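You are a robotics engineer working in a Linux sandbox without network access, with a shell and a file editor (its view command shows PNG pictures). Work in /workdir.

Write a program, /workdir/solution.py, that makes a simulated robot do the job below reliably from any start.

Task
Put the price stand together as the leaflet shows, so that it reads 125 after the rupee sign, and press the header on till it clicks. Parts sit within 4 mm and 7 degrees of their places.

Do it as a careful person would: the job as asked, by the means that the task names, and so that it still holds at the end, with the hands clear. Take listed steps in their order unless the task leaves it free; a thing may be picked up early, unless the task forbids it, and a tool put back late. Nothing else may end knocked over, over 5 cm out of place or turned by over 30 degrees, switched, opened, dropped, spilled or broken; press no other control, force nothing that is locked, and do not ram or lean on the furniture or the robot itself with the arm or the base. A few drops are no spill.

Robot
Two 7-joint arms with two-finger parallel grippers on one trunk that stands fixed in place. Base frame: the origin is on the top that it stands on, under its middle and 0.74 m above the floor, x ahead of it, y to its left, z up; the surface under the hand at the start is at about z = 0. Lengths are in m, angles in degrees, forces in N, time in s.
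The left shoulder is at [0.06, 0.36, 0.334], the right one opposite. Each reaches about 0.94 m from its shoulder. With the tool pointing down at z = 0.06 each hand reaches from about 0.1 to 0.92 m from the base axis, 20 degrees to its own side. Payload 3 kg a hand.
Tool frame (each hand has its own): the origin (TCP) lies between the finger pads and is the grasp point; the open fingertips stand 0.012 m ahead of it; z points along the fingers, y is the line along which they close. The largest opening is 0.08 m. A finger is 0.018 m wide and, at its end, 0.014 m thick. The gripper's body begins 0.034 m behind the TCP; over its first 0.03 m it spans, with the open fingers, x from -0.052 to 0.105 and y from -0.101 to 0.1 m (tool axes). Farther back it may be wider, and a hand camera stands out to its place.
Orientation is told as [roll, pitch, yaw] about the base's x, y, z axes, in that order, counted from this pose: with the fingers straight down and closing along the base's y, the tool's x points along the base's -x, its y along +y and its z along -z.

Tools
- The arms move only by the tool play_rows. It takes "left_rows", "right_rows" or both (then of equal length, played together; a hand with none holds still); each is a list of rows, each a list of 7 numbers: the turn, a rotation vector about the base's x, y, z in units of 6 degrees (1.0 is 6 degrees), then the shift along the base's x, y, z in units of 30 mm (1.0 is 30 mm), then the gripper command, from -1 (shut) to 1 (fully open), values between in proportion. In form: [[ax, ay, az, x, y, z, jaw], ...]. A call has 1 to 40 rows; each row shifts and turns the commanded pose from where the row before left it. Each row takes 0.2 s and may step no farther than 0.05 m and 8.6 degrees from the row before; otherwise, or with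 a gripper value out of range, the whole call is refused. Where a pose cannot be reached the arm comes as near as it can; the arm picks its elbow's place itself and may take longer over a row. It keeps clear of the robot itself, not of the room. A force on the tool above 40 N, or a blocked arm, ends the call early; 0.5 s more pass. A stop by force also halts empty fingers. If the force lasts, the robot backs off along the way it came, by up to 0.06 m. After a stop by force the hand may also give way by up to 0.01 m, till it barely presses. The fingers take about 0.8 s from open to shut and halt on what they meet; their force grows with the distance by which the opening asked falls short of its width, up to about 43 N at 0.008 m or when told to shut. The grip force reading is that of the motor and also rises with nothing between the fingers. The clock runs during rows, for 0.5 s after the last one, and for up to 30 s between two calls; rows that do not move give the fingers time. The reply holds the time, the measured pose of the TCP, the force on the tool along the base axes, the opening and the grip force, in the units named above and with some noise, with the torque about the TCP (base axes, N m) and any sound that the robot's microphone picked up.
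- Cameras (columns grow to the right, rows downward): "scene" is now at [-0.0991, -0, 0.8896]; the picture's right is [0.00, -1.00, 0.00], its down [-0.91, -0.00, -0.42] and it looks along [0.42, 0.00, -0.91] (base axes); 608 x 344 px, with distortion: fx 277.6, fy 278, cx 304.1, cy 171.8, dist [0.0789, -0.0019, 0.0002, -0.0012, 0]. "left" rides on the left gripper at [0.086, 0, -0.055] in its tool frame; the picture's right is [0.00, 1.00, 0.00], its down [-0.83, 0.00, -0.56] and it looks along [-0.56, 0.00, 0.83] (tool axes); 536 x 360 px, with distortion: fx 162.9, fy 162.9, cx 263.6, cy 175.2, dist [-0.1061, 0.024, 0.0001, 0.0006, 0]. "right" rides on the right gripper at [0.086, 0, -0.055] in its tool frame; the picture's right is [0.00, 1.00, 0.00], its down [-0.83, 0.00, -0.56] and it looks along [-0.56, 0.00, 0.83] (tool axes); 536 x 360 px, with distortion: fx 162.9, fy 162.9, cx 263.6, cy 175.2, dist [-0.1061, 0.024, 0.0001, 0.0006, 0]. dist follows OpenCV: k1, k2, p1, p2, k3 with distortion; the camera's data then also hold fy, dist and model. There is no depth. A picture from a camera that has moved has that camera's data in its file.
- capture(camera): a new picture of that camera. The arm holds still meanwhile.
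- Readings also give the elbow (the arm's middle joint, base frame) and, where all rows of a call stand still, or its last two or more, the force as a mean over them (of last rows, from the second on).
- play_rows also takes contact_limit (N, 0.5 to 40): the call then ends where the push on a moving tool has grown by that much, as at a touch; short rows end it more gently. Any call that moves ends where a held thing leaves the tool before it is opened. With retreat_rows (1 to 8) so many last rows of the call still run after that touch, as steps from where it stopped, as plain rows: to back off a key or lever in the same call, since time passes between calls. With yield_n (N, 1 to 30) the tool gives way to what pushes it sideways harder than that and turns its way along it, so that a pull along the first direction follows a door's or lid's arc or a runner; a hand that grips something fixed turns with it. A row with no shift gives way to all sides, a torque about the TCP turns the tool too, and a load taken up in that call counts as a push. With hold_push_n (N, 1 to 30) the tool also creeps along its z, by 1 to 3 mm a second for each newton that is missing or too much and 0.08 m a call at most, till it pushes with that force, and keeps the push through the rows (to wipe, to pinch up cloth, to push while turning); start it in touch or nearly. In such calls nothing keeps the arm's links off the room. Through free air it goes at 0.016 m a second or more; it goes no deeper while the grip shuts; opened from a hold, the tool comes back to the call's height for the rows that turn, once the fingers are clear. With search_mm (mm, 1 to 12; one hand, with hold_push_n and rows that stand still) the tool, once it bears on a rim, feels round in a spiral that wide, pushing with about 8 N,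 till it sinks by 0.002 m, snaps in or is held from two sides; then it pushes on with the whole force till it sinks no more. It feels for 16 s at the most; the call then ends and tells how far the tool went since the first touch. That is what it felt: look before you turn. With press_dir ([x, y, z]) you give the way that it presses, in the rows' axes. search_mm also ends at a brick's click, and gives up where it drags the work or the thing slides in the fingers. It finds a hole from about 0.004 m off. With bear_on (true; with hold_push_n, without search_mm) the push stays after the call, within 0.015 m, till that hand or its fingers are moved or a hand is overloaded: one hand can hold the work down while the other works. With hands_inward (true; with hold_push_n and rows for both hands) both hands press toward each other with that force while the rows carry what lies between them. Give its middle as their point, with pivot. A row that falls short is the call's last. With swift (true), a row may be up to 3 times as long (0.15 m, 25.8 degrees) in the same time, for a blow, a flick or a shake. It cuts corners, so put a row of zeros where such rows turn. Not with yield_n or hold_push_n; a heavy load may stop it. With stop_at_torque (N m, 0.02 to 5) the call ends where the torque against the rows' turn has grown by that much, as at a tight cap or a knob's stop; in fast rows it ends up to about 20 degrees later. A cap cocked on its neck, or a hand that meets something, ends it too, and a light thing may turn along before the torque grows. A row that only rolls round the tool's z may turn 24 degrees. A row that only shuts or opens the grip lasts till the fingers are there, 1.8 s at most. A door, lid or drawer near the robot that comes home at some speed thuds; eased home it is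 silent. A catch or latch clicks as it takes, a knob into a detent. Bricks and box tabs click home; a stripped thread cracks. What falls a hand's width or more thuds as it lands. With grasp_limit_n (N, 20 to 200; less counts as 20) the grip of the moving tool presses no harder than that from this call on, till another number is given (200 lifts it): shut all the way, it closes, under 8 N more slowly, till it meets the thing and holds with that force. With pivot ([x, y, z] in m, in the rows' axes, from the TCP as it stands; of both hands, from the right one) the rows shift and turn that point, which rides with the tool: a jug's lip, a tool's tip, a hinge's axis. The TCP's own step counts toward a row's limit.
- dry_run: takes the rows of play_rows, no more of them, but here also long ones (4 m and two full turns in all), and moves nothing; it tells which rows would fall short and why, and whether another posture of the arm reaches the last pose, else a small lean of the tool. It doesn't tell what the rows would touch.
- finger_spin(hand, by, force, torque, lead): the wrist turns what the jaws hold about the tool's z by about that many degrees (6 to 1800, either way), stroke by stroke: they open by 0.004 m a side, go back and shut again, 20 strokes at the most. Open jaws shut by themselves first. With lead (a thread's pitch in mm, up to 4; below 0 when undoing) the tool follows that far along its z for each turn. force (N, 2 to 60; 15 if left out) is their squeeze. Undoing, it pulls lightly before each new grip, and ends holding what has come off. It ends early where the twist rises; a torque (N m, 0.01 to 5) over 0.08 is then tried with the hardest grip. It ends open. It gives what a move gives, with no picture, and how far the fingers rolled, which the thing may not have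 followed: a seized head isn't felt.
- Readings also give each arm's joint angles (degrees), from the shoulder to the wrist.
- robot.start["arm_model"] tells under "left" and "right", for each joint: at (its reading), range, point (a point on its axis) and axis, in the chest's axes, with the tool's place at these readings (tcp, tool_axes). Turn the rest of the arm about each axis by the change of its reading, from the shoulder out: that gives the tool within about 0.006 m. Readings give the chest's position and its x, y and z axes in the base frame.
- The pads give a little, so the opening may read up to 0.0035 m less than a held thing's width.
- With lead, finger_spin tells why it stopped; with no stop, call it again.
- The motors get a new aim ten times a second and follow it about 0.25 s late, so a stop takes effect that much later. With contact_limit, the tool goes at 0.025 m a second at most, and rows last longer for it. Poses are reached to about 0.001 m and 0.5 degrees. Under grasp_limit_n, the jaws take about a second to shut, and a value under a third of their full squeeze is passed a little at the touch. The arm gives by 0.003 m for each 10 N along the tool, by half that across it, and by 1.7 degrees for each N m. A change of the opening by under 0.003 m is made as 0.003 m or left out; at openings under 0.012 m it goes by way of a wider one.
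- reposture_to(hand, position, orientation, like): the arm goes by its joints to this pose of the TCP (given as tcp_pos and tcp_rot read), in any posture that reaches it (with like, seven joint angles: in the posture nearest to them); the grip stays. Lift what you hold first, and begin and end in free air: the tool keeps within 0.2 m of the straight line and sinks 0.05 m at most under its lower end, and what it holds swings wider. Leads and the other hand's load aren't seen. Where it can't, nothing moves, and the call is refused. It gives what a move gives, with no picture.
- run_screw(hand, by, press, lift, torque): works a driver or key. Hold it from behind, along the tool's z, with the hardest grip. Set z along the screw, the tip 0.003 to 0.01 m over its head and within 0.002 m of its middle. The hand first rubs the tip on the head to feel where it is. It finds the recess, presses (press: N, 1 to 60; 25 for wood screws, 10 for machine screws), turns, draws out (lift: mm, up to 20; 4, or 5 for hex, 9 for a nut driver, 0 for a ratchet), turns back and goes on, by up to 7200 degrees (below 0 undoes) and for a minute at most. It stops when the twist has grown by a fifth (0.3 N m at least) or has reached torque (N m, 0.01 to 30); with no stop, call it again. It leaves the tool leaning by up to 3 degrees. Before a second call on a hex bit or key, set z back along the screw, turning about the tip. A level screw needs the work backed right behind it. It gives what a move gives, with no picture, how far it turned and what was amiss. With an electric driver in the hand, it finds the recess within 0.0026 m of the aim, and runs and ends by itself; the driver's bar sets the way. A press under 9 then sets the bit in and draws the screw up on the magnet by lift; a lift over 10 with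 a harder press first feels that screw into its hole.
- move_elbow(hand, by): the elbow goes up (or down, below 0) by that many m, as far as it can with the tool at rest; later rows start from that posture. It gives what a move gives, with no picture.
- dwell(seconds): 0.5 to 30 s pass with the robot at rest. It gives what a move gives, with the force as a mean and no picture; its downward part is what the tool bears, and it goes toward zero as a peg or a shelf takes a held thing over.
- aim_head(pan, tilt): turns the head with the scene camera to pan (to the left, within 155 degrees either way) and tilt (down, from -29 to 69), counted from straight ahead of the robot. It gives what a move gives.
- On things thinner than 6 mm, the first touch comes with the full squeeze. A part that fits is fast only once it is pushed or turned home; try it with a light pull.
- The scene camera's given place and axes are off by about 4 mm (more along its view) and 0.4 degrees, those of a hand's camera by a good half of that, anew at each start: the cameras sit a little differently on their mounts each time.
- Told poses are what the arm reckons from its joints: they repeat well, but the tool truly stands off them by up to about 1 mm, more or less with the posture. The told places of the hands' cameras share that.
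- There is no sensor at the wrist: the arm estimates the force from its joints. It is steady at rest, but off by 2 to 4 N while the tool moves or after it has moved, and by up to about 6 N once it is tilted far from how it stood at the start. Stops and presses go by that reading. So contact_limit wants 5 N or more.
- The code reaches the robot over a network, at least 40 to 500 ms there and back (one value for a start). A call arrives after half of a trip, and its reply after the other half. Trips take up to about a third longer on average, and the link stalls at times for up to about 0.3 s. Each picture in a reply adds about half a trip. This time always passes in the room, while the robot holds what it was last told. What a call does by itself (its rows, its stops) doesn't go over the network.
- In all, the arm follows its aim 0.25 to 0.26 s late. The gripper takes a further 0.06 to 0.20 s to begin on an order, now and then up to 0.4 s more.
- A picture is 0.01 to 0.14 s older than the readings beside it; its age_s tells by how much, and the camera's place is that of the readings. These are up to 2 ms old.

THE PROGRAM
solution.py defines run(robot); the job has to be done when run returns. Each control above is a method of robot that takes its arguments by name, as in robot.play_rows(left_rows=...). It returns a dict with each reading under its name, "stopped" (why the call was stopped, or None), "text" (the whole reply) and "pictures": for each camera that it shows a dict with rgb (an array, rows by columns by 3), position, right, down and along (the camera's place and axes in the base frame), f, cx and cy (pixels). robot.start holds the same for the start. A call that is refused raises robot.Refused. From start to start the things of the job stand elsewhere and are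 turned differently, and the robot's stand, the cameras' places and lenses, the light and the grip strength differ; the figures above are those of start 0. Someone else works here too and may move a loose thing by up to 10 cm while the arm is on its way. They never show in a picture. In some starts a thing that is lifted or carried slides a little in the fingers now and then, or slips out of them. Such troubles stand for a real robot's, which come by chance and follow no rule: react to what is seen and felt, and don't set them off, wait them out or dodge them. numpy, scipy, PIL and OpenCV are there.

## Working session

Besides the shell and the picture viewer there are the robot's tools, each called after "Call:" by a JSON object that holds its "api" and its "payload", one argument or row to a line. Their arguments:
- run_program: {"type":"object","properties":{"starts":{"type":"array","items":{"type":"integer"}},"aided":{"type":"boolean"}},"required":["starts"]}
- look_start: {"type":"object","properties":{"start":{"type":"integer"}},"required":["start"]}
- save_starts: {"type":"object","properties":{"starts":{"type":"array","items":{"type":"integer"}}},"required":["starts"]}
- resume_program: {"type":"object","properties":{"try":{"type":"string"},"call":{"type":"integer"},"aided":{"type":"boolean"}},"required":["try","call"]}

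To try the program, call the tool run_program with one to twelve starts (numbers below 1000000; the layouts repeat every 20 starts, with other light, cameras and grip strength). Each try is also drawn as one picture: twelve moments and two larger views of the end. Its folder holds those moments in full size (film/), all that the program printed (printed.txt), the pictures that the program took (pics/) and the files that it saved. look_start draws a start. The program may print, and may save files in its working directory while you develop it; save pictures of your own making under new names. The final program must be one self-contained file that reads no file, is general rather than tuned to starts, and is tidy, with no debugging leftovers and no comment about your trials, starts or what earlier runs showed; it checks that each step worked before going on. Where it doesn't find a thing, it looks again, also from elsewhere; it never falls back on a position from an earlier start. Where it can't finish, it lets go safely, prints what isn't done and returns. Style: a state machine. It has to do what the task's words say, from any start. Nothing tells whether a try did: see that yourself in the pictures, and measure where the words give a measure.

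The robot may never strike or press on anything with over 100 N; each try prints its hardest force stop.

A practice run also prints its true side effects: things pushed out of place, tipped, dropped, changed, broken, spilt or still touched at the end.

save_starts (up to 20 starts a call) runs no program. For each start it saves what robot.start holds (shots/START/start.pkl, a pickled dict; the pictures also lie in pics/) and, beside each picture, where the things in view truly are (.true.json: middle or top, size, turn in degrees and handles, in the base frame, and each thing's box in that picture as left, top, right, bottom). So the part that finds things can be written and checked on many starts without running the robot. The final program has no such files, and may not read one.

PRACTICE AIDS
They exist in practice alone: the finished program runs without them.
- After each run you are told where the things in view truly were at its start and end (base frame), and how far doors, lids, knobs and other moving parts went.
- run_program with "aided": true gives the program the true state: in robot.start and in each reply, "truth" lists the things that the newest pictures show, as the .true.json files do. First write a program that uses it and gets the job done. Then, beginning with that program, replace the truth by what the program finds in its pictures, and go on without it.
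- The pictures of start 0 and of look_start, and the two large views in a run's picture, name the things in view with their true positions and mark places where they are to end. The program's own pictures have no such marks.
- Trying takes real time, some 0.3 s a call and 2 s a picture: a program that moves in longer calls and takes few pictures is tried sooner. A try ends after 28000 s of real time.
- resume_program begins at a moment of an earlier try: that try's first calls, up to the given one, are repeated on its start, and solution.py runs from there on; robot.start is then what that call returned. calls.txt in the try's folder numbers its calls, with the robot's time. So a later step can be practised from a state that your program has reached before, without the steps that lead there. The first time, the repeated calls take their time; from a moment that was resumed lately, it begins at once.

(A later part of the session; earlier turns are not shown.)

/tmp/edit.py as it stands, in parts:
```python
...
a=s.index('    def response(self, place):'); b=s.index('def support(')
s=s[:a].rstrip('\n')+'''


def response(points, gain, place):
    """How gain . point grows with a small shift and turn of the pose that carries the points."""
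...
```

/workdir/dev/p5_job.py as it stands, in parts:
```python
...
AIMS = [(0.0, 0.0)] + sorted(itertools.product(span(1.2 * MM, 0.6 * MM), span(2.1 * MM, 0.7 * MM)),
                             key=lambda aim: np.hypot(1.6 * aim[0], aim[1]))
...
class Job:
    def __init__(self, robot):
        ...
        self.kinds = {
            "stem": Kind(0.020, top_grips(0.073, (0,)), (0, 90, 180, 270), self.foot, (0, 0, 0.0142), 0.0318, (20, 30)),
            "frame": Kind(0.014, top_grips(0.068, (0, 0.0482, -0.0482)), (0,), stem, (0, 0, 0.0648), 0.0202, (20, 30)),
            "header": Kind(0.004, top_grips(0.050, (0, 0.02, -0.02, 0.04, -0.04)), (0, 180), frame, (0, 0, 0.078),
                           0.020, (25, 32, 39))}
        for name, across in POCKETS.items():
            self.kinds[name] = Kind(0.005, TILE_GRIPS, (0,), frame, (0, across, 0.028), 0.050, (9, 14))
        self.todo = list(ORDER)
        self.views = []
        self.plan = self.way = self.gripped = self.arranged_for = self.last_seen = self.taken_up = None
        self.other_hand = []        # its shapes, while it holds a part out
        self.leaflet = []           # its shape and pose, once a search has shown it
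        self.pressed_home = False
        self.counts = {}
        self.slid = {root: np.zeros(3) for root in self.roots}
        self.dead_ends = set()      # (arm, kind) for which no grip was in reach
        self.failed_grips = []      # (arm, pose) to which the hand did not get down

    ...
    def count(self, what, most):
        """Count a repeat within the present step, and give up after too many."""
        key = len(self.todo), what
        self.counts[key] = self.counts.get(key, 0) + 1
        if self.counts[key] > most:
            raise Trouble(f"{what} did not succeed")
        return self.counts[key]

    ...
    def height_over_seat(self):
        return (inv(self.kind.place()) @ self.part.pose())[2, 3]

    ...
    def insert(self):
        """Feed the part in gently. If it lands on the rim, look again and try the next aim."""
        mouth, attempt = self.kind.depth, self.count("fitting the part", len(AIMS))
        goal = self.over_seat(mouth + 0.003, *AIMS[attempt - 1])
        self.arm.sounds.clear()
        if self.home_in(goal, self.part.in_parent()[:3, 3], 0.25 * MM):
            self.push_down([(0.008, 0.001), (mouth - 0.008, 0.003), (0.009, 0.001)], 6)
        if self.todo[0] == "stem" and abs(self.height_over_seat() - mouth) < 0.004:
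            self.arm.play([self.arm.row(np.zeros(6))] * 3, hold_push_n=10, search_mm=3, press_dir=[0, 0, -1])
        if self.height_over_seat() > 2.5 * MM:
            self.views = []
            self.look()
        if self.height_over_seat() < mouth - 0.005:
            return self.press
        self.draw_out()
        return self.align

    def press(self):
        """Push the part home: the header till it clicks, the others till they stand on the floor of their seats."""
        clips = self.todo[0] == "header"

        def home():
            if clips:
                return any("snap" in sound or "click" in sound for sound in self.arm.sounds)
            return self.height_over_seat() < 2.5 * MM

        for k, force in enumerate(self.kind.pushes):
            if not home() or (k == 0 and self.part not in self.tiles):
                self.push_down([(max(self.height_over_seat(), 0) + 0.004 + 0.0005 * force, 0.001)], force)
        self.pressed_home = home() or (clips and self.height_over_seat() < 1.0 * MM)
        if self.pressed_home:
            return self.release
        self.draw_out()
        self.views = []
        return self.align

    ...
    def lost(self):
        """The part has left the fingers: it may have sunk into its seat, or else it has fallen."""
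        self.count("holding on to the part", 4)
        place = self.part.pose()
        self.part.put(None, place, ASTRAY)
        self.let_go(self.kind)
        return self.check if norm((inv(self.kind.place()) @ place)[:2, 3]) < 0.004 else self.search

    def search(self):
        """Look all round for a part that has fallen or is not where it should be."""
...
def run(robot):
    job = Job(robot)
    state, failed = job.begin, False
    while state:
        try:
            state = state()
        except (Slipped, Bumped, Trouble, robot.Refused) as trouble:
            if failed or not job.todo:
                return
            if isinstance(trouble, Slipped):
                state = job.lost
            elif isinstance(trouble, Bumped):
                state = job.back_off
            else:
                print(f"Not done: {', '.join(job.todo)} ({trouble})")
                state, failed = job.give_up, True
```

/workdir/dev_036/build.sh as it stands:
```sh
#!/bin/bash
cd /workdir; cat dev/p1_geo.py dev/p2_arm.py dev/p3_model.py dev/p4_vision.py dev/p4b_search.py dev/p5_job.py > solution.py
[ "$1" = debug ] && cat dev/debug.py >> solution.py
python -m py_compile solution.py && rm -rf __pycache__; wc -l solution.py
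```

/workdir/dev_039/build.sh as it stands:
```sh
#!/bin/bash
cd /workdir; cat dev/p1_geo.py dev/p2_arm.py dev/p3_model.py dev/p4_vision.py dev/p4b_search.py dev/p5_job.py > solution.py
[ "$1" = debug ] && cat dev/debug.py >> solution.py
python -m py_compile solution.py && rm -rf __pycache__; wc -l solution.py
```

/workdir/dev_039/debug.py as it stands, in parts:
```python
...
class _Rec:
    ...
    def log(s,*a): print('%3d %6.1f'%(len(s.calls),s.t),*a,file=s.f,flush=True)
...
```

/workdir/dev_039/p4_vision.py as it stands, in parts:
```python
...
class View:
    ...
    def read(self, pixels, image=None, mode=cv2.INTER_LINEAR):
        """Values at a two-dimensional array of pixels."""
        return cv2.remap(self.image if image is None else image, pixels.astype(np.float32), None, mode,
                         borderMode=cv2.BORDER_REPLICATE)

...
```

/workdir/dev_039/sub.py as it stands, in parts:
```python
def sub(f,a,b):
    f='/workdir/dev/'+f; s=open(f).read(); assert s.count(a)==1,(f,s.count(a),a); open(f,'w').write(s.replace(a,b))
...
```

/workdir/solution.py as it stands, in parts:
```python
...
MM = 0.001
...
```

```bash
cd /workdir && cat dev/debug.py; ls runs | tail -60; cat dev/rl.sh dev/lg.sh
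```

```text
# ======================= DEV ONLY =======================
import pickle, time, traceback, re as _re
np.set_printoptions(precision=2, suppress=True, linewidth=200)
_NAMES={'foot':'price stand foot','stem':'square stem','frame':'price frame','header':'offer header','rupee':'rupee sign tile','1':'figure one tile','2':'figure two tile','5':'figure five tile','3':'figure three tile','7':'figure seven tile','parts holder':'parts holder','tile holder':'tile holder'}
U=np.array([1e3,1e3,1e3,57.3,57.3,57.3])
class _Rec:
    def __init__(s,robot):
        s._r=robot; s.start=robot.start; s.Refused=robot.Refused; s.calls=[]; s.truth={}; s.t=0; s.f=open('log.txt','w')
    def log(s,*a): print('%3d %6.1f'%(len(s.calls),s.t),*a,file=s.f,flush=True)
    def __getattr__(s,name):
        def call(**kw):
            try: r=getattr(s._r,name)(**kw)
            except s.Refused as e:
                s.calls.append((name,kw,'REFUSED '+str(e))); s.log('   REFUSED',name,e); raise
            s.calls.append((name,kw,r)); s.t=r.get('t',s.t)
            if name=='capture' and r.get('truth'):
                t=r['truth']; s.truth={x['name']:x for x in (t['things'] if isinstance(t,dict) else t)}
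            extra=[l for l in r['text'].split('\n') if not _re.match(r'(t|left_[\w ]+|right_[\w ]+|chest [\w]+|head pan, tilt|truth):',l) and 'joints allow' not in l and not l.startswith('stops so far')]
            extra=[l.replace('the force on the tool changed by as much as was asked','touch').split('; the commanded pose now lies')[0] for l in extra]
            if name=='dry_run':
                if 'every row' not in r['text']: s.log('   dry',_re.sub(r'; another.*|.*fall short: row [\d, ]*','',r['text'].replace('\n',' '))[:90])
            elif name!='capture' and ((r['stopped'] and 'contact_limit' not in kw) or any('touch' not in l for l in extra)): s.log('   !!',name,{k:v for k,v in kw.items() if 'rows' not in k},'STOP' if r['stopped'] else '',' | '.join(extra)[:260])
            return r
        return call
def _wrap(cls,name,after=None,before=None):
    f=getattr(cls,name)
    def g(self,*a,**k):
        if before: before(self,*a)
        r=f(self,*a,**k)
        if after: after(self,r,*a)
        return r
    g.__name__=name; setattr(cls,name,g)
def _off(job,b):
    t=job.robot.truth.get(_NAMES.get(b.name))
    if not t: return ''
    P=b.pose(); c=carry(P,[0,0,b.height/2])
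    return 'T%s/%.1f/t%s'%(((c-t['centre'])*1e3).round(1),wrap(heading(P)-t['yaw']-90,90),t['tilt'])
def _track(job,r,*roots):
    sc=job.scene(); out=[]
    show=list(roots)+([job.part] if job.todo and job.todo[0] in job.parts else [])+([job.kind.carrier] if job.todo and job.foot in roots else [])
    for b in dict.fromkeys(show):
        if b.known(): out.append('%s s%.2f %s %s'%(b.name[:6],support(job.views,b,sc),'' if b.parent is None else (b.error*U).round(1),_off(job,b)))
    job.robot.log('  track',r,len(job.views),' ; '.join(out))
    if _HOOK: _HOOK(job,roots)
_HOOK=None
_wrap(Job,'track',_track)
_wrap(Job,'home_in',lambda j,r,goal,tip,*a: j.robot.log('  home_in',r,(difference(goal@pose(tip),j.arm.pose@pose(tip))*U).round(2),'F',j.arm.force))
_wrap(Job,'push_down',lambda j,r,st,force: j.robot.log('  pushed',force,'h=%.2f'%(j.height_over_seat()*1e3),'over mouth %.2f'%((j.height_over_seat()-j.kind.depth)*1e3),'F',j.arm.force))
_wrap(Arm,'note',lambda a,r,reply: setattr(a,'force',np.array(reply[a.side+'_contact_force'])))
_fs=Job.follow_slide
_le=Arm.lift_elbow
def _lift(a):
    e=a.elbow; _le(a)
    if a.elbow is not e: a.robot.log('  elbow',a.side[0],e,a.elbow)
Arm.lift_elbow=_lift
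def _follow(j):
    a=j.part.in_parent(); s=j.part.seat; _fs(j)
    if j.part.seat is not s: j.robot.log('  SLIDE',j.part.name,(difference(a,j.part.in_parent())*U).round(1),_off(j,j.part))
Job.follow_slide=_follow
_wrap(Job,'note_grip',lambda j,r,p: j.robot.log('  noted',(difference(j._g,j.gripped)*U).round(1),_off(j,j.part),'s%.2f'%support(j.views,j.part,j.scene())),before=lambda j,p: setattr(j,'_g',j.gripped))
_wrap(Job,'shift_thing',lambda j,r,root,shift: j.robot.log('  slide',root.name,(shift*1e3).round(),r,(j.slid[root]*1e3).round()))
_wrap(Job,'outlook',lambda j,r,names: j.robot.log('  outlook',r) if len(names)>1 and not any(f.name=='rated_shifts' for f in traceback.extract_stack()) else None)
_su=support
def support(views,body,scene):
    r=_su(views,body,scene); f=traceback.extract_stack()[-2]
    if f.name in('check','look_down'): views[0].arm.robot.log('  seen',f.name,body.name,'%.2f'%r,'z %.1f'%(body.seat[2,3]*1e3))
    return r
_tr=trial
def trial(views,body,scene,seat,play,reaches):
    r=_tr(views,body,scene,seat,play,reaches)
    if r[0]<0.8 and not any(f.name in('find_fallen','locate_held_out') for f in traceback.extract_stack()): views[0].arm.robot.log('  trial',body.name,'%.2f'%r[0],(r[1][:3,3]*1e3).round(1))
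    return r
_wrap(Arm,'grip',lambda a,r,w: a.robot.log('  grip',round(w,3),a.width,'F',a.force))
_wrap(Job,'first_in_reach',lambda j,r,b,*a: any(f.name=='ways_out' for f in traceback.extract_stack()) or j.robot.log('  plan',j.arm.side[0],b.name,r and 'c%.1f %s y%d l%d %d>%d'%(r.cost,(r.grip[:3,3]*1e3).round(),round(heading(r.grip@FINGERS_DOWN)),round(np.degrees(np.arcsin(-r.grip[2,0]))),round(heading(r.turn_from)),round(heading(r.turn_to)))))
_rs=read_sign
def read_sign(views,tile,scene):
    m=_rs(views,tile,scene); views[0].arm.robot.log('  sign',list(SIGNS)[m.argmax()],np.sort(m)[-2:].round(2)); return m
def _diff(j):
    t=j.robot.truth
    try: T=lambda b:(carry(b.pose(),[0,0,b.height/2])-t[_NAMES[b.name]]['centre'])*1e3; d=T(j.part)-T(j.kind.carrier)
    except KeyError: return '?'
    fw=-j.arm.pose[:3,0]*(1,1,0); fw/=norm(fw); return (np.array([fw,np.cross([0,0,1],fw),[0,0,1]])@d).round(1)
for _n in [n for n in 'begin swap_arms survey read_tiles choose make_room pick lost carry align insert press release check arrange back_off finish put_back give_up search drag clear_away take_up take_over lay_back'.split() if hasattr(Job,n)]:
    def _b(j,*a,_n=_n):
        h=' h=%.1f F=%s w=%.1f'%(j.height_over_seat()*1e3,j.arm.force,j.arm.width*1e3) if j.load() and j.todo else ''
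        j.robot.log(_n.upper(),j.todo[:1],j.arm.side[0],h,'D %s mount %s'%(_diff(j),(j.arm.mount_error*U).round(2)) if _n in('insert',) else '')
    _wrap(Job,_n,before=_b)
_run=run
def run(robot):
    rec=_Rec(robot); t0=time.time()
    try: _run(rec)
    except Exception:
        rec.log(traceback.format_exc()); print("CRASH",traceback.format_exc().splitlines()[-1][:80])
    finally:
        rec.log('END cpu %.0f'%(time.time()-t0))
        if type(robot).__name__!='Fake':
            for c in rec.calls:
                if isinstance(c[2],dict):
                    for p in c[2].get('pictures',{}).values(): p['rgb']=int(p['rgb'].sum())
            pickle.dump(dict(start=rec.start,calls=rec.calls),open('rec.pkl','wb'))
_ff=find_fallen
def find_fallen(views,body,scene,near,scatter):
    q,P=_ff(views,body,scene,near,scatter); rb=views[0].arm.robot; t=rb.truth.get(_NAMES[body.name])
    rb.log('  found q%.2f'%q,None if P is None else ((P@body.middle)[:3,3]*1e3).round(1),None if P is None else 'tilt %d up%d'%(np.degrees(np.arccos(P[2,2])),P[2,0]<0),'truth',t and (t['centre'],t['tilt']))
    return q,P
_wrap(Job,'take_hold',lambda j,r,thing,kind,plan: j.robot.log('  hold',r,(difference(thing.pose()@plan.turn_from@plan.grip,j.arm.pose)*U).round(1),'w%.1f'%(j.arm.width*1e3)) if thing.parent is None else None)
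_wrap(Job,'ways_out',lambda j,r: j.robot.log('  ways',[[int(v) for v in s[:2]*1e3] for s in r[:4]]))
_fl=find_leaflet
def find_leaflet(views,scene,nearest):
    P=_fl(views,scene,nearest); rb=views[0].arm.robot; L=rb.truth.get('price stand leaflet')
    rb.log('  leaflet',None if P is None or not L else (((carry(P@pose(pitch=-27),(0.0965,0,0.133))-L['centre'])*1e3).round(),round(wrap(heading(P)-L['yaw']-90,90))))
    return P
029_start164
029_start177
030_start177
031_start140
032_start140
032_start151
032_start152
032_start171
033_start140
033_start142
033_start143
033_start145
033_start146
033_start171
034_start140
034_start142
034_start143
034_start145
034_start149
034_start155
034_start158
034_start171
035_start142
035_start182
035_start187
035_start193
036_start180
036_start181
036_start183
036_start184
036_start186
036_start189
037_start202
037_start205
037_start208
037_start210
037_start211
037_start213
037_start214
037_start215
037_start216
037_start217
037_start218
037_start219
038_start214
038_start225
038_start234
038_start254
039_start300
039_start301
039_start302
039_start303
039_start304
039_start305
039_start306
039_start307
039_start308
039_start309
040_start301
040_start304
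#!/bin/bash
# rl.sh RUN: the recovery story, short
W=${W:-150} /workdir/dev/lg.sh $1 'DROP|DRAG|TAKE|LAY|found|plan|hold |!!|ways|CLEAR|slide |BACK|SWAP|GIVE|Error|SLIDE|elbow|leaflet' | grep -v 'heard: \(thud\|snap\)$' | sed -E 's/^ ?([0-9]+) [0-9.]+ /\1 /; s/play_rows //; s/ hand out of reach, approached as far as the arm can//; s/the arm would //; s/[]['"'"']//g'
#!/bin/bash
# lg.sh RUN [grep pattern]
for d in /workdir/runs/*$1*; do echo "== $d"; sed '/Traceback/,$d' $d/log.txt | grep -E "${2:-.}" | sed 's/np.float64//; s/  */ /g' | cut -c1-${W:-210}; done
```

```bash
cd /workdir && cat > dev/attempts.py <<'EOF'
import glob,re,sys
for d in sorted(glob.glob('/workdir/runs/0[234]*')):
    if int(d.split('/')[-1][:3])<int(sys.argv[1]): continue
    try: L=open(d+'/log.txt').read().splitlines()
    except: continue
    seq=[]
    for l in L:
        m=re.search(r"INSERT \['(\w+)'\] (\w).*D \[([^\]]*)\]",l)
        if m:
            D=[float(x) for x in m.group(3).split()]
            if seq and seq[-1][0]==m.group(1): seq[-1][2]+=1
            else: seq.append([m.group(1),m.group(2),1,D])
    if seq: print(d.split('/')[-1][:3],d.split('start')[-1],' '.join('%s%s:%d(%.1f,%.1f)'%(a[:2],b,c,D[0],D[1]) if c>1 else '%s%s'%(a[:2],b) for a,b,c,D in seq))
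EOF
python dev/attempts.py 26
```

```text
026 160 str frl rul 1r 2r 5r her
026 164 str
026 177 stl frl rul 1r 2r 5r:2(-1.0,-0.4)
027 151 str
027 177 str
029 152 stl frl
029 164 stl frl her
029 177 str frl her
030 177 str frr her
032 151 str frr her
032 152 stl frl hel
032 171 stl frl:2(1.1,-1.0) hel
033 140 stl frr hel
033 142 stl frl hel
033 143 stl
033 146 stl frl hel
033 171 stl frl:2(0.3,-0.7) hel
034 140 str frr hel
034 142 str
034 143 str frl her
034 145 str frr hel
034 149 str frr hel
034 155 str frl her
034 158 str frl hel
034 171 str frl:3(0.6,-0.8) hel
035 142 str frl
035 182 str frr her
035 187 str frr her
035 193 str frl her
036 180 str frr rul:2(-1.0,1.0) 1l 2l 5r her
036 181 str frr rul 1r 2r 5r:2(-0.3,0.8) her
036 183 str frr rur 1l 2l 5l her
036 184 str frr rur 1l 2r 5r her
036 186 str rul 1l 2l 5l her
036 189 str frr rul:8(-1.1,-1.6) 1l 2l 5r:2(0.9,1.4) her
037 202 str frr rul:4(-1.4,-0.6) 1l 2l 5l her
037 205 str frr rul:2(-1.6,-0.4) 1l 2l 5r her
037 208 str frr rul 1l 2l 5l:3(0.0,2.0) her
037 210 str frr rur 1r 2r 5r:2(-1.5,1.2) her
037 211 str frr rul:2(-1.4,1.0) 1l 2l 5l her
037 213 str frl rul 1l 2l:7(1.8,-0.9) 5l:3(1.5,-0.5) her
037 214 str frr rul 1l 2r 5r her
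037 215 str frr rul 1l 2l:2(1.2,0.6) 5l:5(1.3,0.4) her
037 216 str frr rul:2(-1.4,1.3) 1l 2l 5l her
037 217 str frr rul 1l 2l 5r her
037 218 str frr rul 1l 2l 5l her
037 219 str frr:2(1.2,0.4) rul 1l:4(-0.5,1.3) 2l 5l her
038 214 str frr:2(-0.2,0.4) rul 1l 2r:2(-0.3,-0.2) 5r her
038 225 str frr rul:5(-1.3,-2.0) 1l 2l:5(-0.5,-1.4) 5r:2(0.4,1.2) her
038 234 str frr rul 1l 2r:3(-1.4,0.3) 5r:7(-1.6,-0.0) her
038 254 str frr rul 1l 2r 5r her
040 301 str frr rul 1l 2l 5l:3(1.1,-0.5) her
040 304 str frr rul 1l 2r:11(-1.5,-1.2) 5r:9(-1.4,-1.3) her
```

```bash
cd /workdir && cat > /tmp/e1.py <<'EOF'
exec(open('/workdir/dev/sub.py').read())
f='/workdir/dev/p5_job.py'
sub(f,'''        self.views = []
        self.plan = self.way''','''        self.aims = list(AIMS)
        self.views = []
        self.plan = self.way''')
sub(f,'''*AIMS[attempt - 1])''','''*self.aims[attempt - 1])''')
sub(f,'''        if self.height_over_seat() < mouth - 0.005:
            return self.press
''','''        if self.height_over_seat() < mouth - 0.005:
            if attempt > 2:         # the next part is likely to be seen with the same error
                self.aims.insert(1, self.aims.pop(attempt - 1))
            return self.press
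''')
sub(f,'''        self.pressed_home = home() or (clips and self.height_over_seat() < 1.0 * MM)
        if self.pressed_home:
''','''        self.pressed_home = home() or (clips and self.height_over_seat() < 1.0 * MM)
        if self.pressed_home:
            if clips:
                print("The header has clicked" if home() else "The header is fully down, but no click was heard")
''')
sub(f,'''        self.count("holding on to the part", 4)
''','''        print(f"Slipped out of the fingers: {self.todo[0]}")
        self.count("holding on to the part", 4)
''')
sub(f,'''            elif isinstance(trouble, Bumped):
                state = job.back_off
''','''            elif isinstance(trouble, Bumped):
                print(f"The arm was stopped: {trouble}")
                state = job.back_off
''')
EOF
cat dev/sub.py; python /tmp/e1.py && diff dev/p5_job.py dev_039/p5_job.py; dev/build.sh; sed -n 1,30p solution.py; grep -n "heard" -r runs/040_start304/log.txt | head; cat runs/039_start300/printed.txt
```

```text
def sub(f,a,b):
    f='/workdir/dev/'+f; s=open(f).read(); assert s.count(a)==1,(f,s.count(a),a); open(f,'w').write(s.replace(a,b))
def between(f,a,b,new):
    f='/workdir/dev/'+f; s=open(f).read(); i=s.index(a); j=s.index(b,i+1) if b else len(s); open(f,'w').write(s[:i]+new+s[j:])
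1860 solution.py
"""Put the price stand together: stem, frame, the tiles for "rupee 1 2 5", then the header.

The hand cameras find the foot and the two holders by colour. Box models of the parts are
then fitted to the edges in the pictures, the held part and its seat together, and the part
is fed in under a force limit. A part that slips out of the fingers is searched for; if it
lies on its side, one hand takes it up and holds it out, upright, to the other.
Job is the state machine: each state checks its step and returns the next state.
"""
import contextlib
import itertools

import cv2
import numpy as np
from numpy.linalg import inv, norm
from scipy.optimize import linear_sum_assignment
from scipy.spatial.transform import Rotation

MM = 0.001
DEG = np.pi / 180


# ---------------------------------------------------------------- poses (4 x 4 matrices)

def pose(at=(0, 0, 0), yaw=0.0, pitch=0.0, roll=0.0):
    matrix = np.eye(4)
    matrix[:3, :3] = Rotation.from_euler("xyz", [roll, pitch, yaw], degrees=True).as_matrix()
    matrix[:3, 3] = at
    return matrix


338:586  985.8    !! play_rows {'contact_limit': 25} STOP heard: snap | stopped in row 14 (right hand): touch
Done: the stand reads rupee 1 2 5Traceback (most recent call last):
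  File "/tmp/e1.py", line 3, in <module>
    sub(f,'''        self.views = []
    ~~~^^^^^^^^^^^^^^^^^^^^^^^^^^^^^
            self.plan = self.way''','''        self.aims = list(AIMS)
            ^^^^^^^^^^^^^^^^^^^^^^^^^^^^^^^^^^^^^^^^^^^^^^^^^^^^^^^^^
            self.views = []
            ^^^^^^^^^^^^^^^
            self.plan = self.way''')
            ^^^^^^^^^^^^^^^^^^^^^^^^
  File "<string>", line 2, in sub
FileNotFoundError: [Errno 2] No such file or directory: '/workdir/dev//workdir/dev/p5_job.py'
```

```bash
cd /workdir && sed -i "s#f='/workdir/dev/p5_job.py'#f='p5_job.py'#" /tmp/e1.py && python /tmp/e1.py && diff dev/p5_job.py dev_039/p5_job.py; dev/build.sh; awk 'length>120' solution.py; grep -c "DEV ONLY" solution.py
```

```text
94d93
<         self.aims = list(AIMS)
714c713
<         goal = self.over_seat(mouth + 0.003, *self.aims[attempt - 1])
---
>         goal = self.over_seat(mouth + 0.003, *AIMS[attempt - 1])
724,725d722
<             if attempt > 2:         # the next part is likely to be seen with the same error
<                 self.aims.insert(1, self.aims.pop(attempt - 1))
744,745d740
<             if clips:
<                 print("The header has clicked" if home() else "The header is fully down, but no click was heard")
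783d777
<         print(f"Slipped out of the fingers: {self.todo[0]}")
956d949
<                 print(f"The arm was stopped: {trouble}")
1867 solution.py
0
```

Call:
{"api": "run_program", "payload": {
  "starts": [310,311,312,313,314,315,316,317,318,319,320,321]
}}

```text
start 310: the program ran to its end; ended at 502 s after 343 calls; force stops 0; side effects: none; picture: runs/041_start310/film.png
truly, at the start (base frame, m): price stand foot middle [0.361, 0.108, 0.023], turned -120.0 degrees; square stem middle [0.266, 0.417, 0.049], turned -102.0 degrees; price frame middle [0.396, 0.389, 0.057], turned -102.0 degrees; rupee sign tile middle [0.29, -0.106, 0.043], turned -92.0 degrees; figure one tile middle [0.358, -0.172, 0.065], turned -92.0 degrees; figure two tile middle [0.361, -0.044, 0.065], turned -92.0 degrees; figure five tile middle [0.291, -0.042, 0.043], turned -92.0 degrees; offer header middle [0.323, 0.405, 0.053], turned -102.0 degrees; price stand leaflet middle [0.58, 0.199, 0.133], turned -86.0 degrees; parts holder middle [0.333, 0.403, 0.017], turned -102.0 degrees; figure three tile middle [0.36, -0.108, 0.065], turned -92.0 degrees; tile holder middle [0.325, -0.107, 0.02], turned -92.0 degrees; figure seven tile middle [0.288, -0.17, 0.043], turned -92.0 degrees
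truly, at the end (base frame, m): price stand foot middle [0.361, 0.108, 0.023], turned -120.0 degrees; square stem middle [0.361, 0.108, 0.057], turned -120.0 degrees; price frame middle [0.361, 0.108, 0.118], turned -120.0 degrees; rupee sign tile middle [0.397, 0.172, 0.142], turned -120.0 degrees; figure one tile middle [0.373, 0.129, 0.142], turned -120.0 degrees; figure two tile middle [0.349, 0.088, 0.142], turned -120.0 degrees; figure five tile middle [0.326, 0.046, 0.142], turned -120.0 degrees; offer header middle [0.361, 0.108, 0.192], turned -120.0 degrees; figure three tile middle [0.36, -0.108, 0.065], turned -92.0 degrees; price stand leaflet middle [0.58, 0.199, 0.133], turned -86.0 degrees; parts holder middle [0.332, 0.367, 0.017], turned -102.0 degrees; tile holder middle [0.325, -0.107, 0.02], turned -92.0 degrees; figure seven tile middle [0.288, -0.17, 0.043], turned -92.0 degrees
The header has clicked
Done: the stand reads rupee 1 2 5

start 311: the program ran to its end; ended at 521 s after 345 calls; force stops 0; side effects: none; picture: runs/041_start311/film.png
truly, at the start (base frame, m): price stand foot middle [0.246, 0.025, 0.023], turned -51.0 degrees; square stem middle [0.21, 0.252, 0.049], turned -75.0 degrees; price frame middle [0.338, 0.286, 0.057], turned -75.0 degrees; rupee sign tile middle [0.218, -0.207, 0.043], turned -101.0 degrees; figure one tile middle [0.274, -0.284, 0.065], turned -101.0 degrees; figure two tile middle [0.299, -0.158, 0.065], turned -101.0 degrees; figure five tile middle [0.231, -0.145, 0.043], turned -101.0 degrees; offer header middle [0.266, 0.267, 0.053], turned -75.0 degrees; figure three tile middle [0.287, -0.221, 0.065], turned -101.0 degrees; price stand leaflet middle [0.536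, 0.003, 0.133], turned -93.0 degrees; tile holder middle [0.252, -0.214, 0.02], turned -101.0 degrees; figure seven tile middle [0.205, -0.27, 0.043], turned -101.0 degrees; parts holder middle [0.275, 0.269, 0.017], turned -75.0 degrees
truly, at the end (base frame, m): price stand foot middle [0.246, 0.025, 0.023], turned -51.0 degrees; square stem middle [0.246, 0.025, 0.057], turned -51.0 degrees; price frame middle [0.246, 0.025, 0.118], turned -141.0 degrees; rupee sign tile middle [0.303, 0.071, 0.142], turned -141.0 degrees; figure one tile middle [0.265, 0.041, 0.142], turned -141.0 degrees; figure two tile middle [0.228, 0.01, 0.142], turned -141.0 degrees; figure five tile middle [0.191, -0.021, 0.142], turned -141.0 degrees; offer header middle [0.246, 0.025, 0.192], turned -141.0 degrees; parts holder middle [0.275, 0.27, 0.017], turned -75.0 degrees; figure three tile middle [0.287, -0.221, 0.065], turned -101.0 degrees; price stand leaflet middle [0.536, 0.003, 0.133], turned -93.0 degrees; tile holder middle [0.252, -0.214, 0.02], turned -101.0 degrees; figure seven tile middle [0.206, -0.27, 0.043], turned -101.0 degrees
The header has clicked
Done: the stand reads rupee 1 2 5

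start 312: the program ran to its end; ended at 835 s after 549 calls; force stops 0; side effects: none; picture: runs/041_start312/film.png
truly, at the start (base frame, m): price stand foot middle [0.229, 0.008, 0.023], turned 51.0 degrees; square stem middle [0.21, 0.254, 0.049], turned -84.0 degrees; price frame middle [0.343, 0.267, 0.057], turned -84.0 degrees; rupee sign tile middle [0.245, -0.206, 0.043], turned -93.0 degrees; figure one tile middle [0.312, -0.273, 0.065], turned -93.0 degrees; figure two tile middle [0.318, -0.145, 0.065], turned -93.0 degrees; figure five tile middle [0.248, -0.142, 0.043], turned -93.0 degrees; offer header middle [0.268, 0.259, 0.053], turned -84.0 degrees; price stand leaflet middle [0.514, -0.014, 0.133], turned -90.0 degrees; figure three tile middle [0.315, -0.209, 0.065], turned -93.0 degrees
truly, at the end (base frame, m): price stand foot middle [0.229, 0.008, 0.023], turned 51.0 degrees; square stem middle [0.229, 0.008, 0.057], turned -129.0 degrees; price frame middle [0.229, 0.008, 0.118], turned -129.0 degrees; rupee sign tile middle [0.274, 0.064, 0.142], turned -129.0 degrees; figure one tile middle [0.243, 0.026, 0.142], turned -129.0 degrees; figure two tile middle [0.213, -0.011, 0.142], turned -129.0 degrees; figure five tile middle [0.183, -0.049, 0.142], turned -129.0 degrees; offer header middle [0.229, 0.008, 0.192], turned -129.0 degrees; parts holder middle [0.275, 0.26, 0.017], turned -85.0 degrees; figure three tile middle [0.314, -0.209, 0.065], turned -92.0 degrees; tile holder middle [0.279, -0.208, 0.02], turned -92.0 degrees; price stand leaflet middle [0.514, -0.014, 0.133], turned -90.0 degrees; figure seven tile middle [0.241, -0.27, 0.043], turned -92.0 degrees
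The header has clicked
Done: the stand reads rupee 1 2 5

start 313: the program ran to its end; ended at 468 s after 356 calls; force stops 0; side effects: none; picture: runs/041_start313/film.png
truly, at the start (base frame, m): price stand foot middle [0.327, -0.042, 0.023], turned -137.0 degrees; square stem middle [0.266, 0.216, 0.049], turned -100.0 degrees; price frame middle [0.396, 0.193, 0.057], turned -100.0 degrees; rupee sign tile middle [0.275, -0.259, 0.043], turned -94.0 degrees; figure one tile middle [0.34, -0.328, 0.065], turned -94.0 degrees; figure two tile middle [0.349, -0.2, 0.065], turned -94.0 degrees; figure five tile middle [0.279, -0.195, 0.043], turned -94.0 degrees; offer header middle [0.323, 0.206, 0.053], turned -100.0 degrees; price stand leaflet middle [0.587, 0.043, 0.133], turned -95.0 degrees; figure three tile middle [0.344, -0.264, 0.065], turned -94.0 degrees; figure seven tile middle [0.27, -0.323, 0.043], turned -94.0 degrees; tile holder middle [0.31, -0.262, 0.02], turned -94.0 degrees; parts holder middle [0.333, 0.204, 0.017], turned -100.0 degrees
truly, at the end (base frame, m): price stand foot middle [0.301, -0.026, 0.023], turned -137.0 degrees; square stem middle [0.301, -0.026, 0.057], turned -137.0 degrees; price frame middle [0.301, -0.026, 0.118], turned -137.0 degrees; rupee sign tile middle [0.354, 0.024, 0.142], turned -137.0 degrees; figure one tile middle [0.319, -0.009, 0.142], turned -137.0 degrees; figure two tile middle [0.284, -0.042, 0.142], turned -137.0 degrees; figure five tile middle [0.248, -0.075, 0.142], turned -137.0 degrees; offer header middle [0.301, -0.026, 0.192], turned -137.0 degrees; parts holder middle [0.333, 0.204, 0.017], turned -100.0 degrees; figure three tile middle [0.344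, -0.264, 0.065], turned -94.0 degrees; price stand leaflet middle [0.587, 0.043, 0.133], turned -95.0 degrees; tile holder middle [0.309, -0.262, 0.02], turned -94.0 degrees; figure seven tile middle [0.27, -0.323, 0.043], turned -94.0 degrees
The header has clicked
Done: the stand reads rupee 1 2 5

start 314: the program ran to its end; ended at 549 s after 363 calls; force stops 0; side effects: none; picture: runs/041_start314/film.png
truly, at the start (base frame, m): price stand foot middle [0.295, 0.051, 0.023], turned -2.0 degrees; square stem middle [0.216, 0.295, 0.049], turned -87.0 degrees; price frame middle [0.349, 0.302, 0.057], turned -87.0 degrees; rupee sign tile middle [0.235, -0.159, 0.043], turned -96.0 degrees; figure one tile middle [0.298, -0.23, 0.065], turned -96.0 degrees; figure two tile middle [0.312, -0.103, 0.065], turned -96.0 degrees; figure five tile middle [0.243, -0.095, 0.043], turned -96.0 degrees; offer header middle [0.274, 0.298, 0.053], turned -87.0 degrees; price stand leaflet middle [0.526, 0.114, 0.133], turned -93.0 degrees; figure three tile middle [0.305, -0.167, 0.065], turned -96.0 degrees; tile holder middle [0.27, -0.163, 0.02], turned -96.0 degrees; parts holder middle [0.284, 0.298, 0.017], turned -87.0 degrees; figure seven tile middle [0.228, -0.223, 0.043], turned -96.0 degrees
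truly, at the end (base frame, m): price stand foot middle [0.295, 0.051, 0.023], turned -2.0 degrees; square stem middle [0.295, 0.05, 0.057], turned -92.0 degrees; price frame middle [0.295, 0.051, 0.118], turned -93.0 degrees; rupee sign tile middle [0.298, 0.123, 0.142], turned -92.0 degrees; figure one tile middle [0.296, 0.075, 0.142], turned -93.0 degrees; figure two tile middle [0.294, 0.027, 0.142], turned -93.0 degrees; figure five tile middle [0.292, -0.021, 0.142], turned -92.0 degrees; offer header middle [0.295, 0.051, 0.192], turned -93.0 degrees; figure three tile middle [0.305, -0.167, 0.065], turned -96.0 degrees; tile holder middle [0.27, -0.163, 0.02], turned -96.0 degrees; price stand leaflet middle [0.526, 0.114, 0.133], turned -93.0 degrees; figure seven tile middle [0.228, -0.223, 0.043], turned -96.0 degrees; parts holder middle [0.283, 0.298, 0.017], turned -87.0 degrees
The header has clicked
Done: the stand reads rupee 1 2 5

start 315: the program ran to its end; ended at 654 s after 392 calls; force stops 0; side effects: none; picture: runs/041_start315/film.png
truly, at the start (base frame, m): price stand foot middle [0.198, 0.027, 0.023], turned -49.0 degrees; square stem middle [0.159, 0.281, 0.049], turned -96.0 degrees; price frame middle [0.291, 0.267, 0.057], turned -96.0 degrees; rupee sign tile middle [0.182, -0.207, 0.043], turned -88.0 degrees; figure one tile middle [0.254, -0.269, 0.065], turned -88.0 degrees; figure two tile middle [0.25, -0.141, 0.065], turned -88.0 degrees; figure five tile middle [0.18, -0.143, 0.043], turned -88.0 degrees; offer header middle [0.216, 0.274, 0.053], turned -96.0 degrees; price stand leaflet middle [0.485, 0.057, 0.133], turned -97.0 degrees; figure three tile middle [0.252, -0.205, 0.065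], turned -88.0 degrees; tile holder middle [0.217, -0.206, 0.02], turned -88.0 degrees; figure seven tile middle [0.184, -0.271, 0.043], turned -88.0 degrees; parts holder middle [0.226, 0.273, 0.017], turned -96.0 degrees
truly, at the end (base frame, m): price stand foot middle [0.198, 0.027, 0.023], turned -49.0 degrees; square stem middle [0.198, 0.027, 0.057], turned -139.0 degrees; price frame middle [0.198, 0.027, 0.118], turned -140.0 degrees; rupee sign tile middle [0.252, 0.074, 0.142], turned -139.0 degrees; figure one tile middle [0.216, 0.043, 0.142], turned -139.0 degrees; figure two tile middle [0.179, 0.011, 0.142], turned -139.0 degrees; figure five tile middle [0.143, -0.02, 0.142], turned -139.0 degrees; offer header middle [0.198, 0.027, 0.192], turned -140.0 degrees; parts holder middle [0.266, 0.271, 0.017], turned -96.0 degrees; figure three tile middle [0.252, -0.205, 0.065], turned -88.0 degrees; price stand leaflet middle [0.485, 0.057, 0.133], turned -97.0 degrees; tile holder middle [0.217, -0.206, 0.02], turned -88.0 degrees; figure seven tile middle [0.184, -0.271, 0.043], turned -88.0 degrees
The header has clicked
Done: the stand reads rupee 1 2 5

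start 316: the program ran to its end; ended at 551 s after 434 calls; force stops 0; side effects: none; picture: runs/041_start316/film.png
truly, at the start (base frame, m): price stand foot middle [0.309, -0.032, 0.023], turned -120.0 degrees; square stem middle [0.261, 0.215, 0.049], turned -75.0 degrees; price frame middle [0.39, 0.249, 0.057], turned -75.0 degrees; rupee sign tile middle [0.293, -0.261, 0.043], turned -89.0 degrees; figure one tile middle [0.364, -0.323, 0.065], turned -89.0 degrees; figure two tile middle [0.361, -0.195, 0.065], turned -89.0 degrees; figure five tile middle [0.291, -0.197, 0.043], turned -89.0 degrees; offer header middle [0.318, 0.23, 0.053], turned -75.0 degrees; figure three tile middle [0.363, -0.259, 0.065], turned -89.0 degrees; price stand leaflet middle [0.563, -0.04, 0.133], turned -91.0 degrees; tile holder middle [0.328, -0.26, 0.02], turned -89.0 degrees; figure seven tile middle [0.294, -0.325, 0.043], turned -89.0 degrees; parts holder middle [0.327, 0.232, 0.017], turned -75.0 degrees
truly, at the end (base frame, m): price stand foot middle [0.28, -0.031, 0.023], turned -120.0 degrees; square stem middle [0.28, -0.031, 0.057], turned -121.0 degrees; price frame middle [0.28, -0.031, 0.118], turned -121.0 degrees; rupee sign tile middle [0.316, 0.031, 0.142], turned -121.0 degrees; figure one tile middle [0.292, -0.01, 0.142], turned -121.0 degrees; figure two tile middle [0.266, -0.052, 0.142], turned -121.0 degrees; figure five tile middle [0.242, -0.093, 0.142], turned -121.0 degrees; offer header middle [0.28, -0.031, 0.192], turned -121.0 degrees; figure three tile middle [0.362, -0.259, 0.065], turned -89.0 degrees; parts holder middle [0.326, 0.232, 0.017], turned -75.0 degrees; price stand leaflet middle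 [0.563, -0.04, 0.133], turned -91.0 degrees; tile holder middle [0.327, -0.26, 0.02], turned -89.0 degrees; figure seven tile middle [0.294, -0.325, 0.043], turned -89.0 degrees
The header has clicked
Done: the stand reads rupee 1 2 5

start 317: the program ran to its end; ended at 581 s after 355 calls; force stops 0; side effects: none; picture: runs/041_start317/film.png
truly, at the start (base frame, m): price stand foot middle [0.286, 0.063, 0.023], turned -165.0 degrees; square stem middle [0.26, 0.311, 0.049], turned -95.0 degrees; price frame middle [0.393, 0.299, 0.057], turned -95.0 degrees; rupee sign tile middle [0.264, -0.159, 0.043], turned -98.0 degrees; figure one tile middle [0.324, -0.232, 0.065], turned -98.0 degrees; figure two tile middle [0.342, -0.105, 0.065], turned -98.0 degrees; figure five tile middle [0.273, -0.095, 0.043], turned -98.0 degrees; offer header middle [0.318, 0.305, 0.053], turned -95.0 degrees; price stand leaflet middle [0.583, 0.134, 0.133], turned -98.0 degrees; figure three tile middle [0.333, -0.169, 0.065], turned -98.0 degrees; tile holder middle [0.299, -0.164, 0.02], turned -98.0 degrees; figure seven tile middle [0.255, -0.222, 0.043], turned -98.0 degrees; parts holder middle [0.328, 0.304, 0.017], turned -95.0 degrees
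truly, at the end (base frame, m): price stand foot middle [0.286, 0.063, 0.023], turned -165.0 degrees; square stem middle [0.286, 0.063, 0.057], turned -75.0 degrees; price frame middle [0.286, 0.063, 0.118], turned -75.0 degrees; rupee sign tile middle [0.268, 0.134, 0.142], turned -76.0 degrees; figure one tile middle [0.28, 0.087, 0.142], turned -75.0 degrees; figure two tile middle [0.292, 0.041, 0.142], turned -76.0 degrees; figure five tile middle [0.305, -0.006, 0.142], turned -76.0 degrees; offer header middle [0.286, 0.063, 0.192], turned -76.0 degrees; figure three tile middle [0.333, -0.169, 0.065], turned -98.0 degrees; tile holder middle [0.298, -0.164, 0.02], turned -98.0 degrees; figure seven tile middle [0.255, -0.222, 0.043], turned -98.0 degrees; parts holder middle [0.328, 0.304, 0.017], turned -95.0 degrees; price stand leaflet middle [0.583, 0.134, 0.133], turned -98.0 degrees
The header has clicked
Done: the stand reads rupee 1 2 5

start 318: the program ran to its end; ended at 610 s after 477 calls; force stops 0; side effects: none; picture: runs/041_start318/film.png
truly, at the start (base frame, m): price stand foot middle [0.163, -0.038, 0.023], turned 76.0 degrees; square stem middle [0.162, 0.231, 0.049], turned -88.0 degrees; price frame middle [0.295, 0.236, 0.057], turned -88.0 degrees; rupee sign tile middle [0.177, -0.258, 0.043], turned -95.0 degrees; figure one tile middle [0.241, -0.328, 0.065], turned -95.0 degrees; figure two tile middle [0.252, -0.201, 0.065], turned -95.0 degrees; figure five tile middle [0.183, -0.195, 0.043], turned -95.0 degrees; offer header middle [0.22, 0.233, 0.053], turned -88.0 degrees; price stand leaflet middle [0.431, -0.125, 0.133], turned -91.0 degrees; figure three tile middle [0.247, -0.265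, 0.065], turned -95.0 degrees; tile holder middle [0.212, -0.262, 0.02], turned -95.0 degrees; figure seven tile middle [0.171, -0.322, 0.043], turned -95.0 degrees
truly, at the end (base frame, m): price stand foot middle [0.16, -0.04, 0.023], turned 74.0 degrees; square stem middle [0.16, -0.04, 0.057], turned -106.0 degrees; price frame middle [0.16, -0.04, 0.118], turned -106.0 degrees; rupee sign tile middle [0.179, 0.029, 0.142], turned -106.0 degrees; figure one tile middle [0.166, -0.017, 0.142], turned -106.0 degrees; figure two tile middle [0.153, -0.063, 0.142], turned -106.0 degrees; figure five tile middle [0.139, -0.109, 0.142], turned -106.0 degrees; offer header middle [0.16, -0.04, 0.192], turned -106.0 degrees; figure three tile middle [0.28, -0.25, 0.065], turned -96.0 degrees; price stand leaflet middle [0.431, -0.125, 0.133], turned -91.0 degrees; tile holder middle [0.244, -0.245, 0.02], turned -96.0 degrees; figure seven tile middle [0.202, -0.305, 0.043], turned -96.0 degrees; parts holder middle [0.231, 0.233, 0.017], turned -88.0 degrees
Slipped out of the fingers: rupee
The header has clicked
Done: the stand reads rupee 1 2 5

start 319: the program ran to its end; ended at 535 s after 411 calls; force stops 0; side effects: none; picture: runs/041_start319/film.png
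truly, at the start (base frame, m): price stand foot middle [0.215, 0.057, 0.023], turned 80.0 degrees; square stem middle [0.208, 0.264, 0.049], turned -85.0 degrees; price frame middle [0.34, 0.275, 0.057], turned -85.0 degrees; rupee sign tile middle [0.234, -0.213, 0.043], turned -91.0 degrees; figure one tile middle [0.303, -0.279, 0.065], turned -91.0 degrees; figure two tile middle [0.305, -0.151, 0.065], turned -91.0 degrees; figure five tile middle [0.235, -0.149, 0.043], turned -91.0 degrees; offer header middle [0.266, 0.269, 0.053], turned -85.0 degrees; price stand leaflet middle [0.514, 0.102, 0.133], turned -85.0 degrees; figure three tile middle [0.304, -0.215, 0.065], turned -91.0 degrees; tile holder middle [0.269, -0.214, 0.02], turned -91.0 degrees; figure seven tile middle [0.233, -0.277, 0.043], turned -91.0 degrees; parts holder middle [0.276, 0.27, 0.017], turned -85.0 degrees
truly, at the end (base frame, m): price stand foot middle [0.195, 0.02, 0.023], turned 80.0 degrees; square stem middle [0.195, 0.02, 0.057], turned -100.0 degrees; price frame middle [0.195, 0.02, 0.118], turned -100.0 degrees; rupee sign tile middle [0.209, 0.092, 0.142], turned -100.0 degrees; figure one tile middle [0.2, 0.043, 0.142], turned -100.0 degrees; figure two tile middle [0.191, -0.003, 0.142], turned -100.0 degrees; figure five tile middle [0.183, -0.051, 0.142], turned -100.0 degrees; offer header middle [0.195, 0.02, 0.192], turned -100.0 degrees; figure three tile middle [0.304, -0.215, 0.065], turned -91.0 degrees; tile holder middle [0.269, -0.214, 0.02], turned -91.0 degrees; parts holder middle [0.276, 0.27, 0.017], turned -85.0 degrees; figure seven tile middle [0.233, -0.277, 0.043], turned -91.0 degrees; price stand leaflet middle [0.514, 0.102, 0.133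], turned -85.0 degrees
The header has clicked
Done: the stand reads rupee 1 2 5

start 320: the program ran to its end; ended at 518 s after 329 calls; force stops 0; side effects: none; picture: runs/041_start320/film.png
truly, at the start (base frame, m): price stand foot middle [0.293, 0.029, 0.023], turned -23.0 degrees; square stem middle [0.213, 0.269, 0.049], turned -83.0 degrees; price frame middle [0.345, 0.285, 0.057], turned -83.0 degrees; rupee sign tile middle [0.235, -0.211, 0.043], turned -102.0 degrees; figure one tile middle [0.29, -0.289, 0.065], turned -102.0 degrees; figure two tile middle [0.317, -0.163, 0.065], turned -102.0 degrees; figure five tile middle [0.249, -0.149, 0.043], turned -102.0 degrees; offer header middle [0.271, 0.276, 0.053], turned -83.0 degrees; figure three tile middle [0.303, -0.226, 0.065], turned -102.0 degrees; price stand leaflet middle [0.502, 0.031, 0.133], turned -90.0 degrees; tile holder middle [0.269, -0.219, 0.02], turned -102.0 degrees; figure seven tile middle [0.221, -0.274, 0.043], turned -102.0 degrees; parts holder middle [0.281, 0.277, 0.017], turned -83.0 degrees
truly, at the end (base frame, m): price stand foot middle [0.293, 0.029, 0.023], turned -23.0 degrees; square stem middle [0.293, 0.029, 0.057], turned -113.0 degrees; price frame middle [0.293, 0.029, 0.118], turned -113.0 degrees; rupee sign tile middle [0.321, 0.096, 0.142], turned -113.0 degrees; figure one tile middle [0.302, 0.052, 0.142], turned -113.0 degrees; figure two tile middle [0.283, 0.008, 0.142], turned -113.0 degrees; figure five tile middle [0.264, -0.036, 0.142], turned -113.0 degrees; offer header middle [0.293, 0.029, 0.192], turned -113.0 degrees; price stand leaflet middle [0.502, 0.031, 0.133], turned -90.0 degrees; parts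 holder middle [0.279, 0.277, 0.017], turned -83.0 degrees; figure three tile middle [0.303, -0.226, 0.065], turned -102.0 degrees; tile holder middle [0.269, -0.218, 0.02], turned -102.0 degrees; figure seven tile middle [0.221, -0.274, 0.043], turned -102.0 degrees
The header has clicked
Done: the stand reads rupee 1 2 5

start 321: the program ran to its end; ended at 475 s after 367 calls; force stops 0; side effects: none; picture: runs/041_start321/film.png
truly, at the start (base frame, m): price stand foot middle [0.28, 0.079, 0.023], turned 134.0 degrees; square stem middle [0.264, 0.323, 0.049], turned -85.0 degrees; price frame middle [0.396, 0.335, 0.057], turned -85.0 degrees; rupee sign tile middle [0.281, -0.16, 0.043], turned -93.0 degrees; figure one tile middle [0.347, -0.228, 0.065], turned -93.0 degrees; figure two tile middle [0.354, -0.1, 0.065], turned -93.0 degrees; figure five tile middle [0.284, -0.096, 0.043], turned -93.0 degrees; offer header middle [0.322, 0.328, 0.053], turned -85.0 degrees; figure three tile middle [0.351, -0.164, 0.065], turned -93.0 degrees; price stand leaflet middle [0.582, 0.102, 0.133], turned -91.0 degrees; tile holder middle [0.316, -0.162, 0.02], turned -93.0 degrees; figure seven tile middle [0.277, -0.224, 0.043], turned -93.0 degrees; parts holder middle [0.332, 0.329, 0.017], turned -85.0 degrees
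truly, at the end (base frame, m): price stand foot middle [0.28, 0.079, 0.023], turned 134.0 degrees; square stem middle [0.28, 0.079, 0.057], turned -136.0 degrees; price frame middle [0.28, 0.079, 0.118], turned -135.0 degrees; rupee sign tile middle [0.331, 0.13, 0.142], turned -135.0 degrees; figure one tile middle [0.298, 0.096, 0.142], turned -135.0 degrees; figure two tile middle [0.264, 0.062, 0.142], turned -135.0 degrees; figure five tile middle [0.229, 0.028, 0.142], turned -134.0 degrees; offer header middle [0.28, 0.079, 0.192], turned -134.0 degrees; parts holder middle [0.332, 0.329, 0.017], turned -85.0 degrees; figure three tile middle [0.351, -0.164, 0.065], turned -93.0 degrees; price stand leaflet middle [0.582, 0.102, 0.133], turned -91.0 degrees; tile holder middle [0.316, -0.162, 0.02], turned -93.0 degrees
The header has clicked
Done: the stand reads rupee 1 2 5
```

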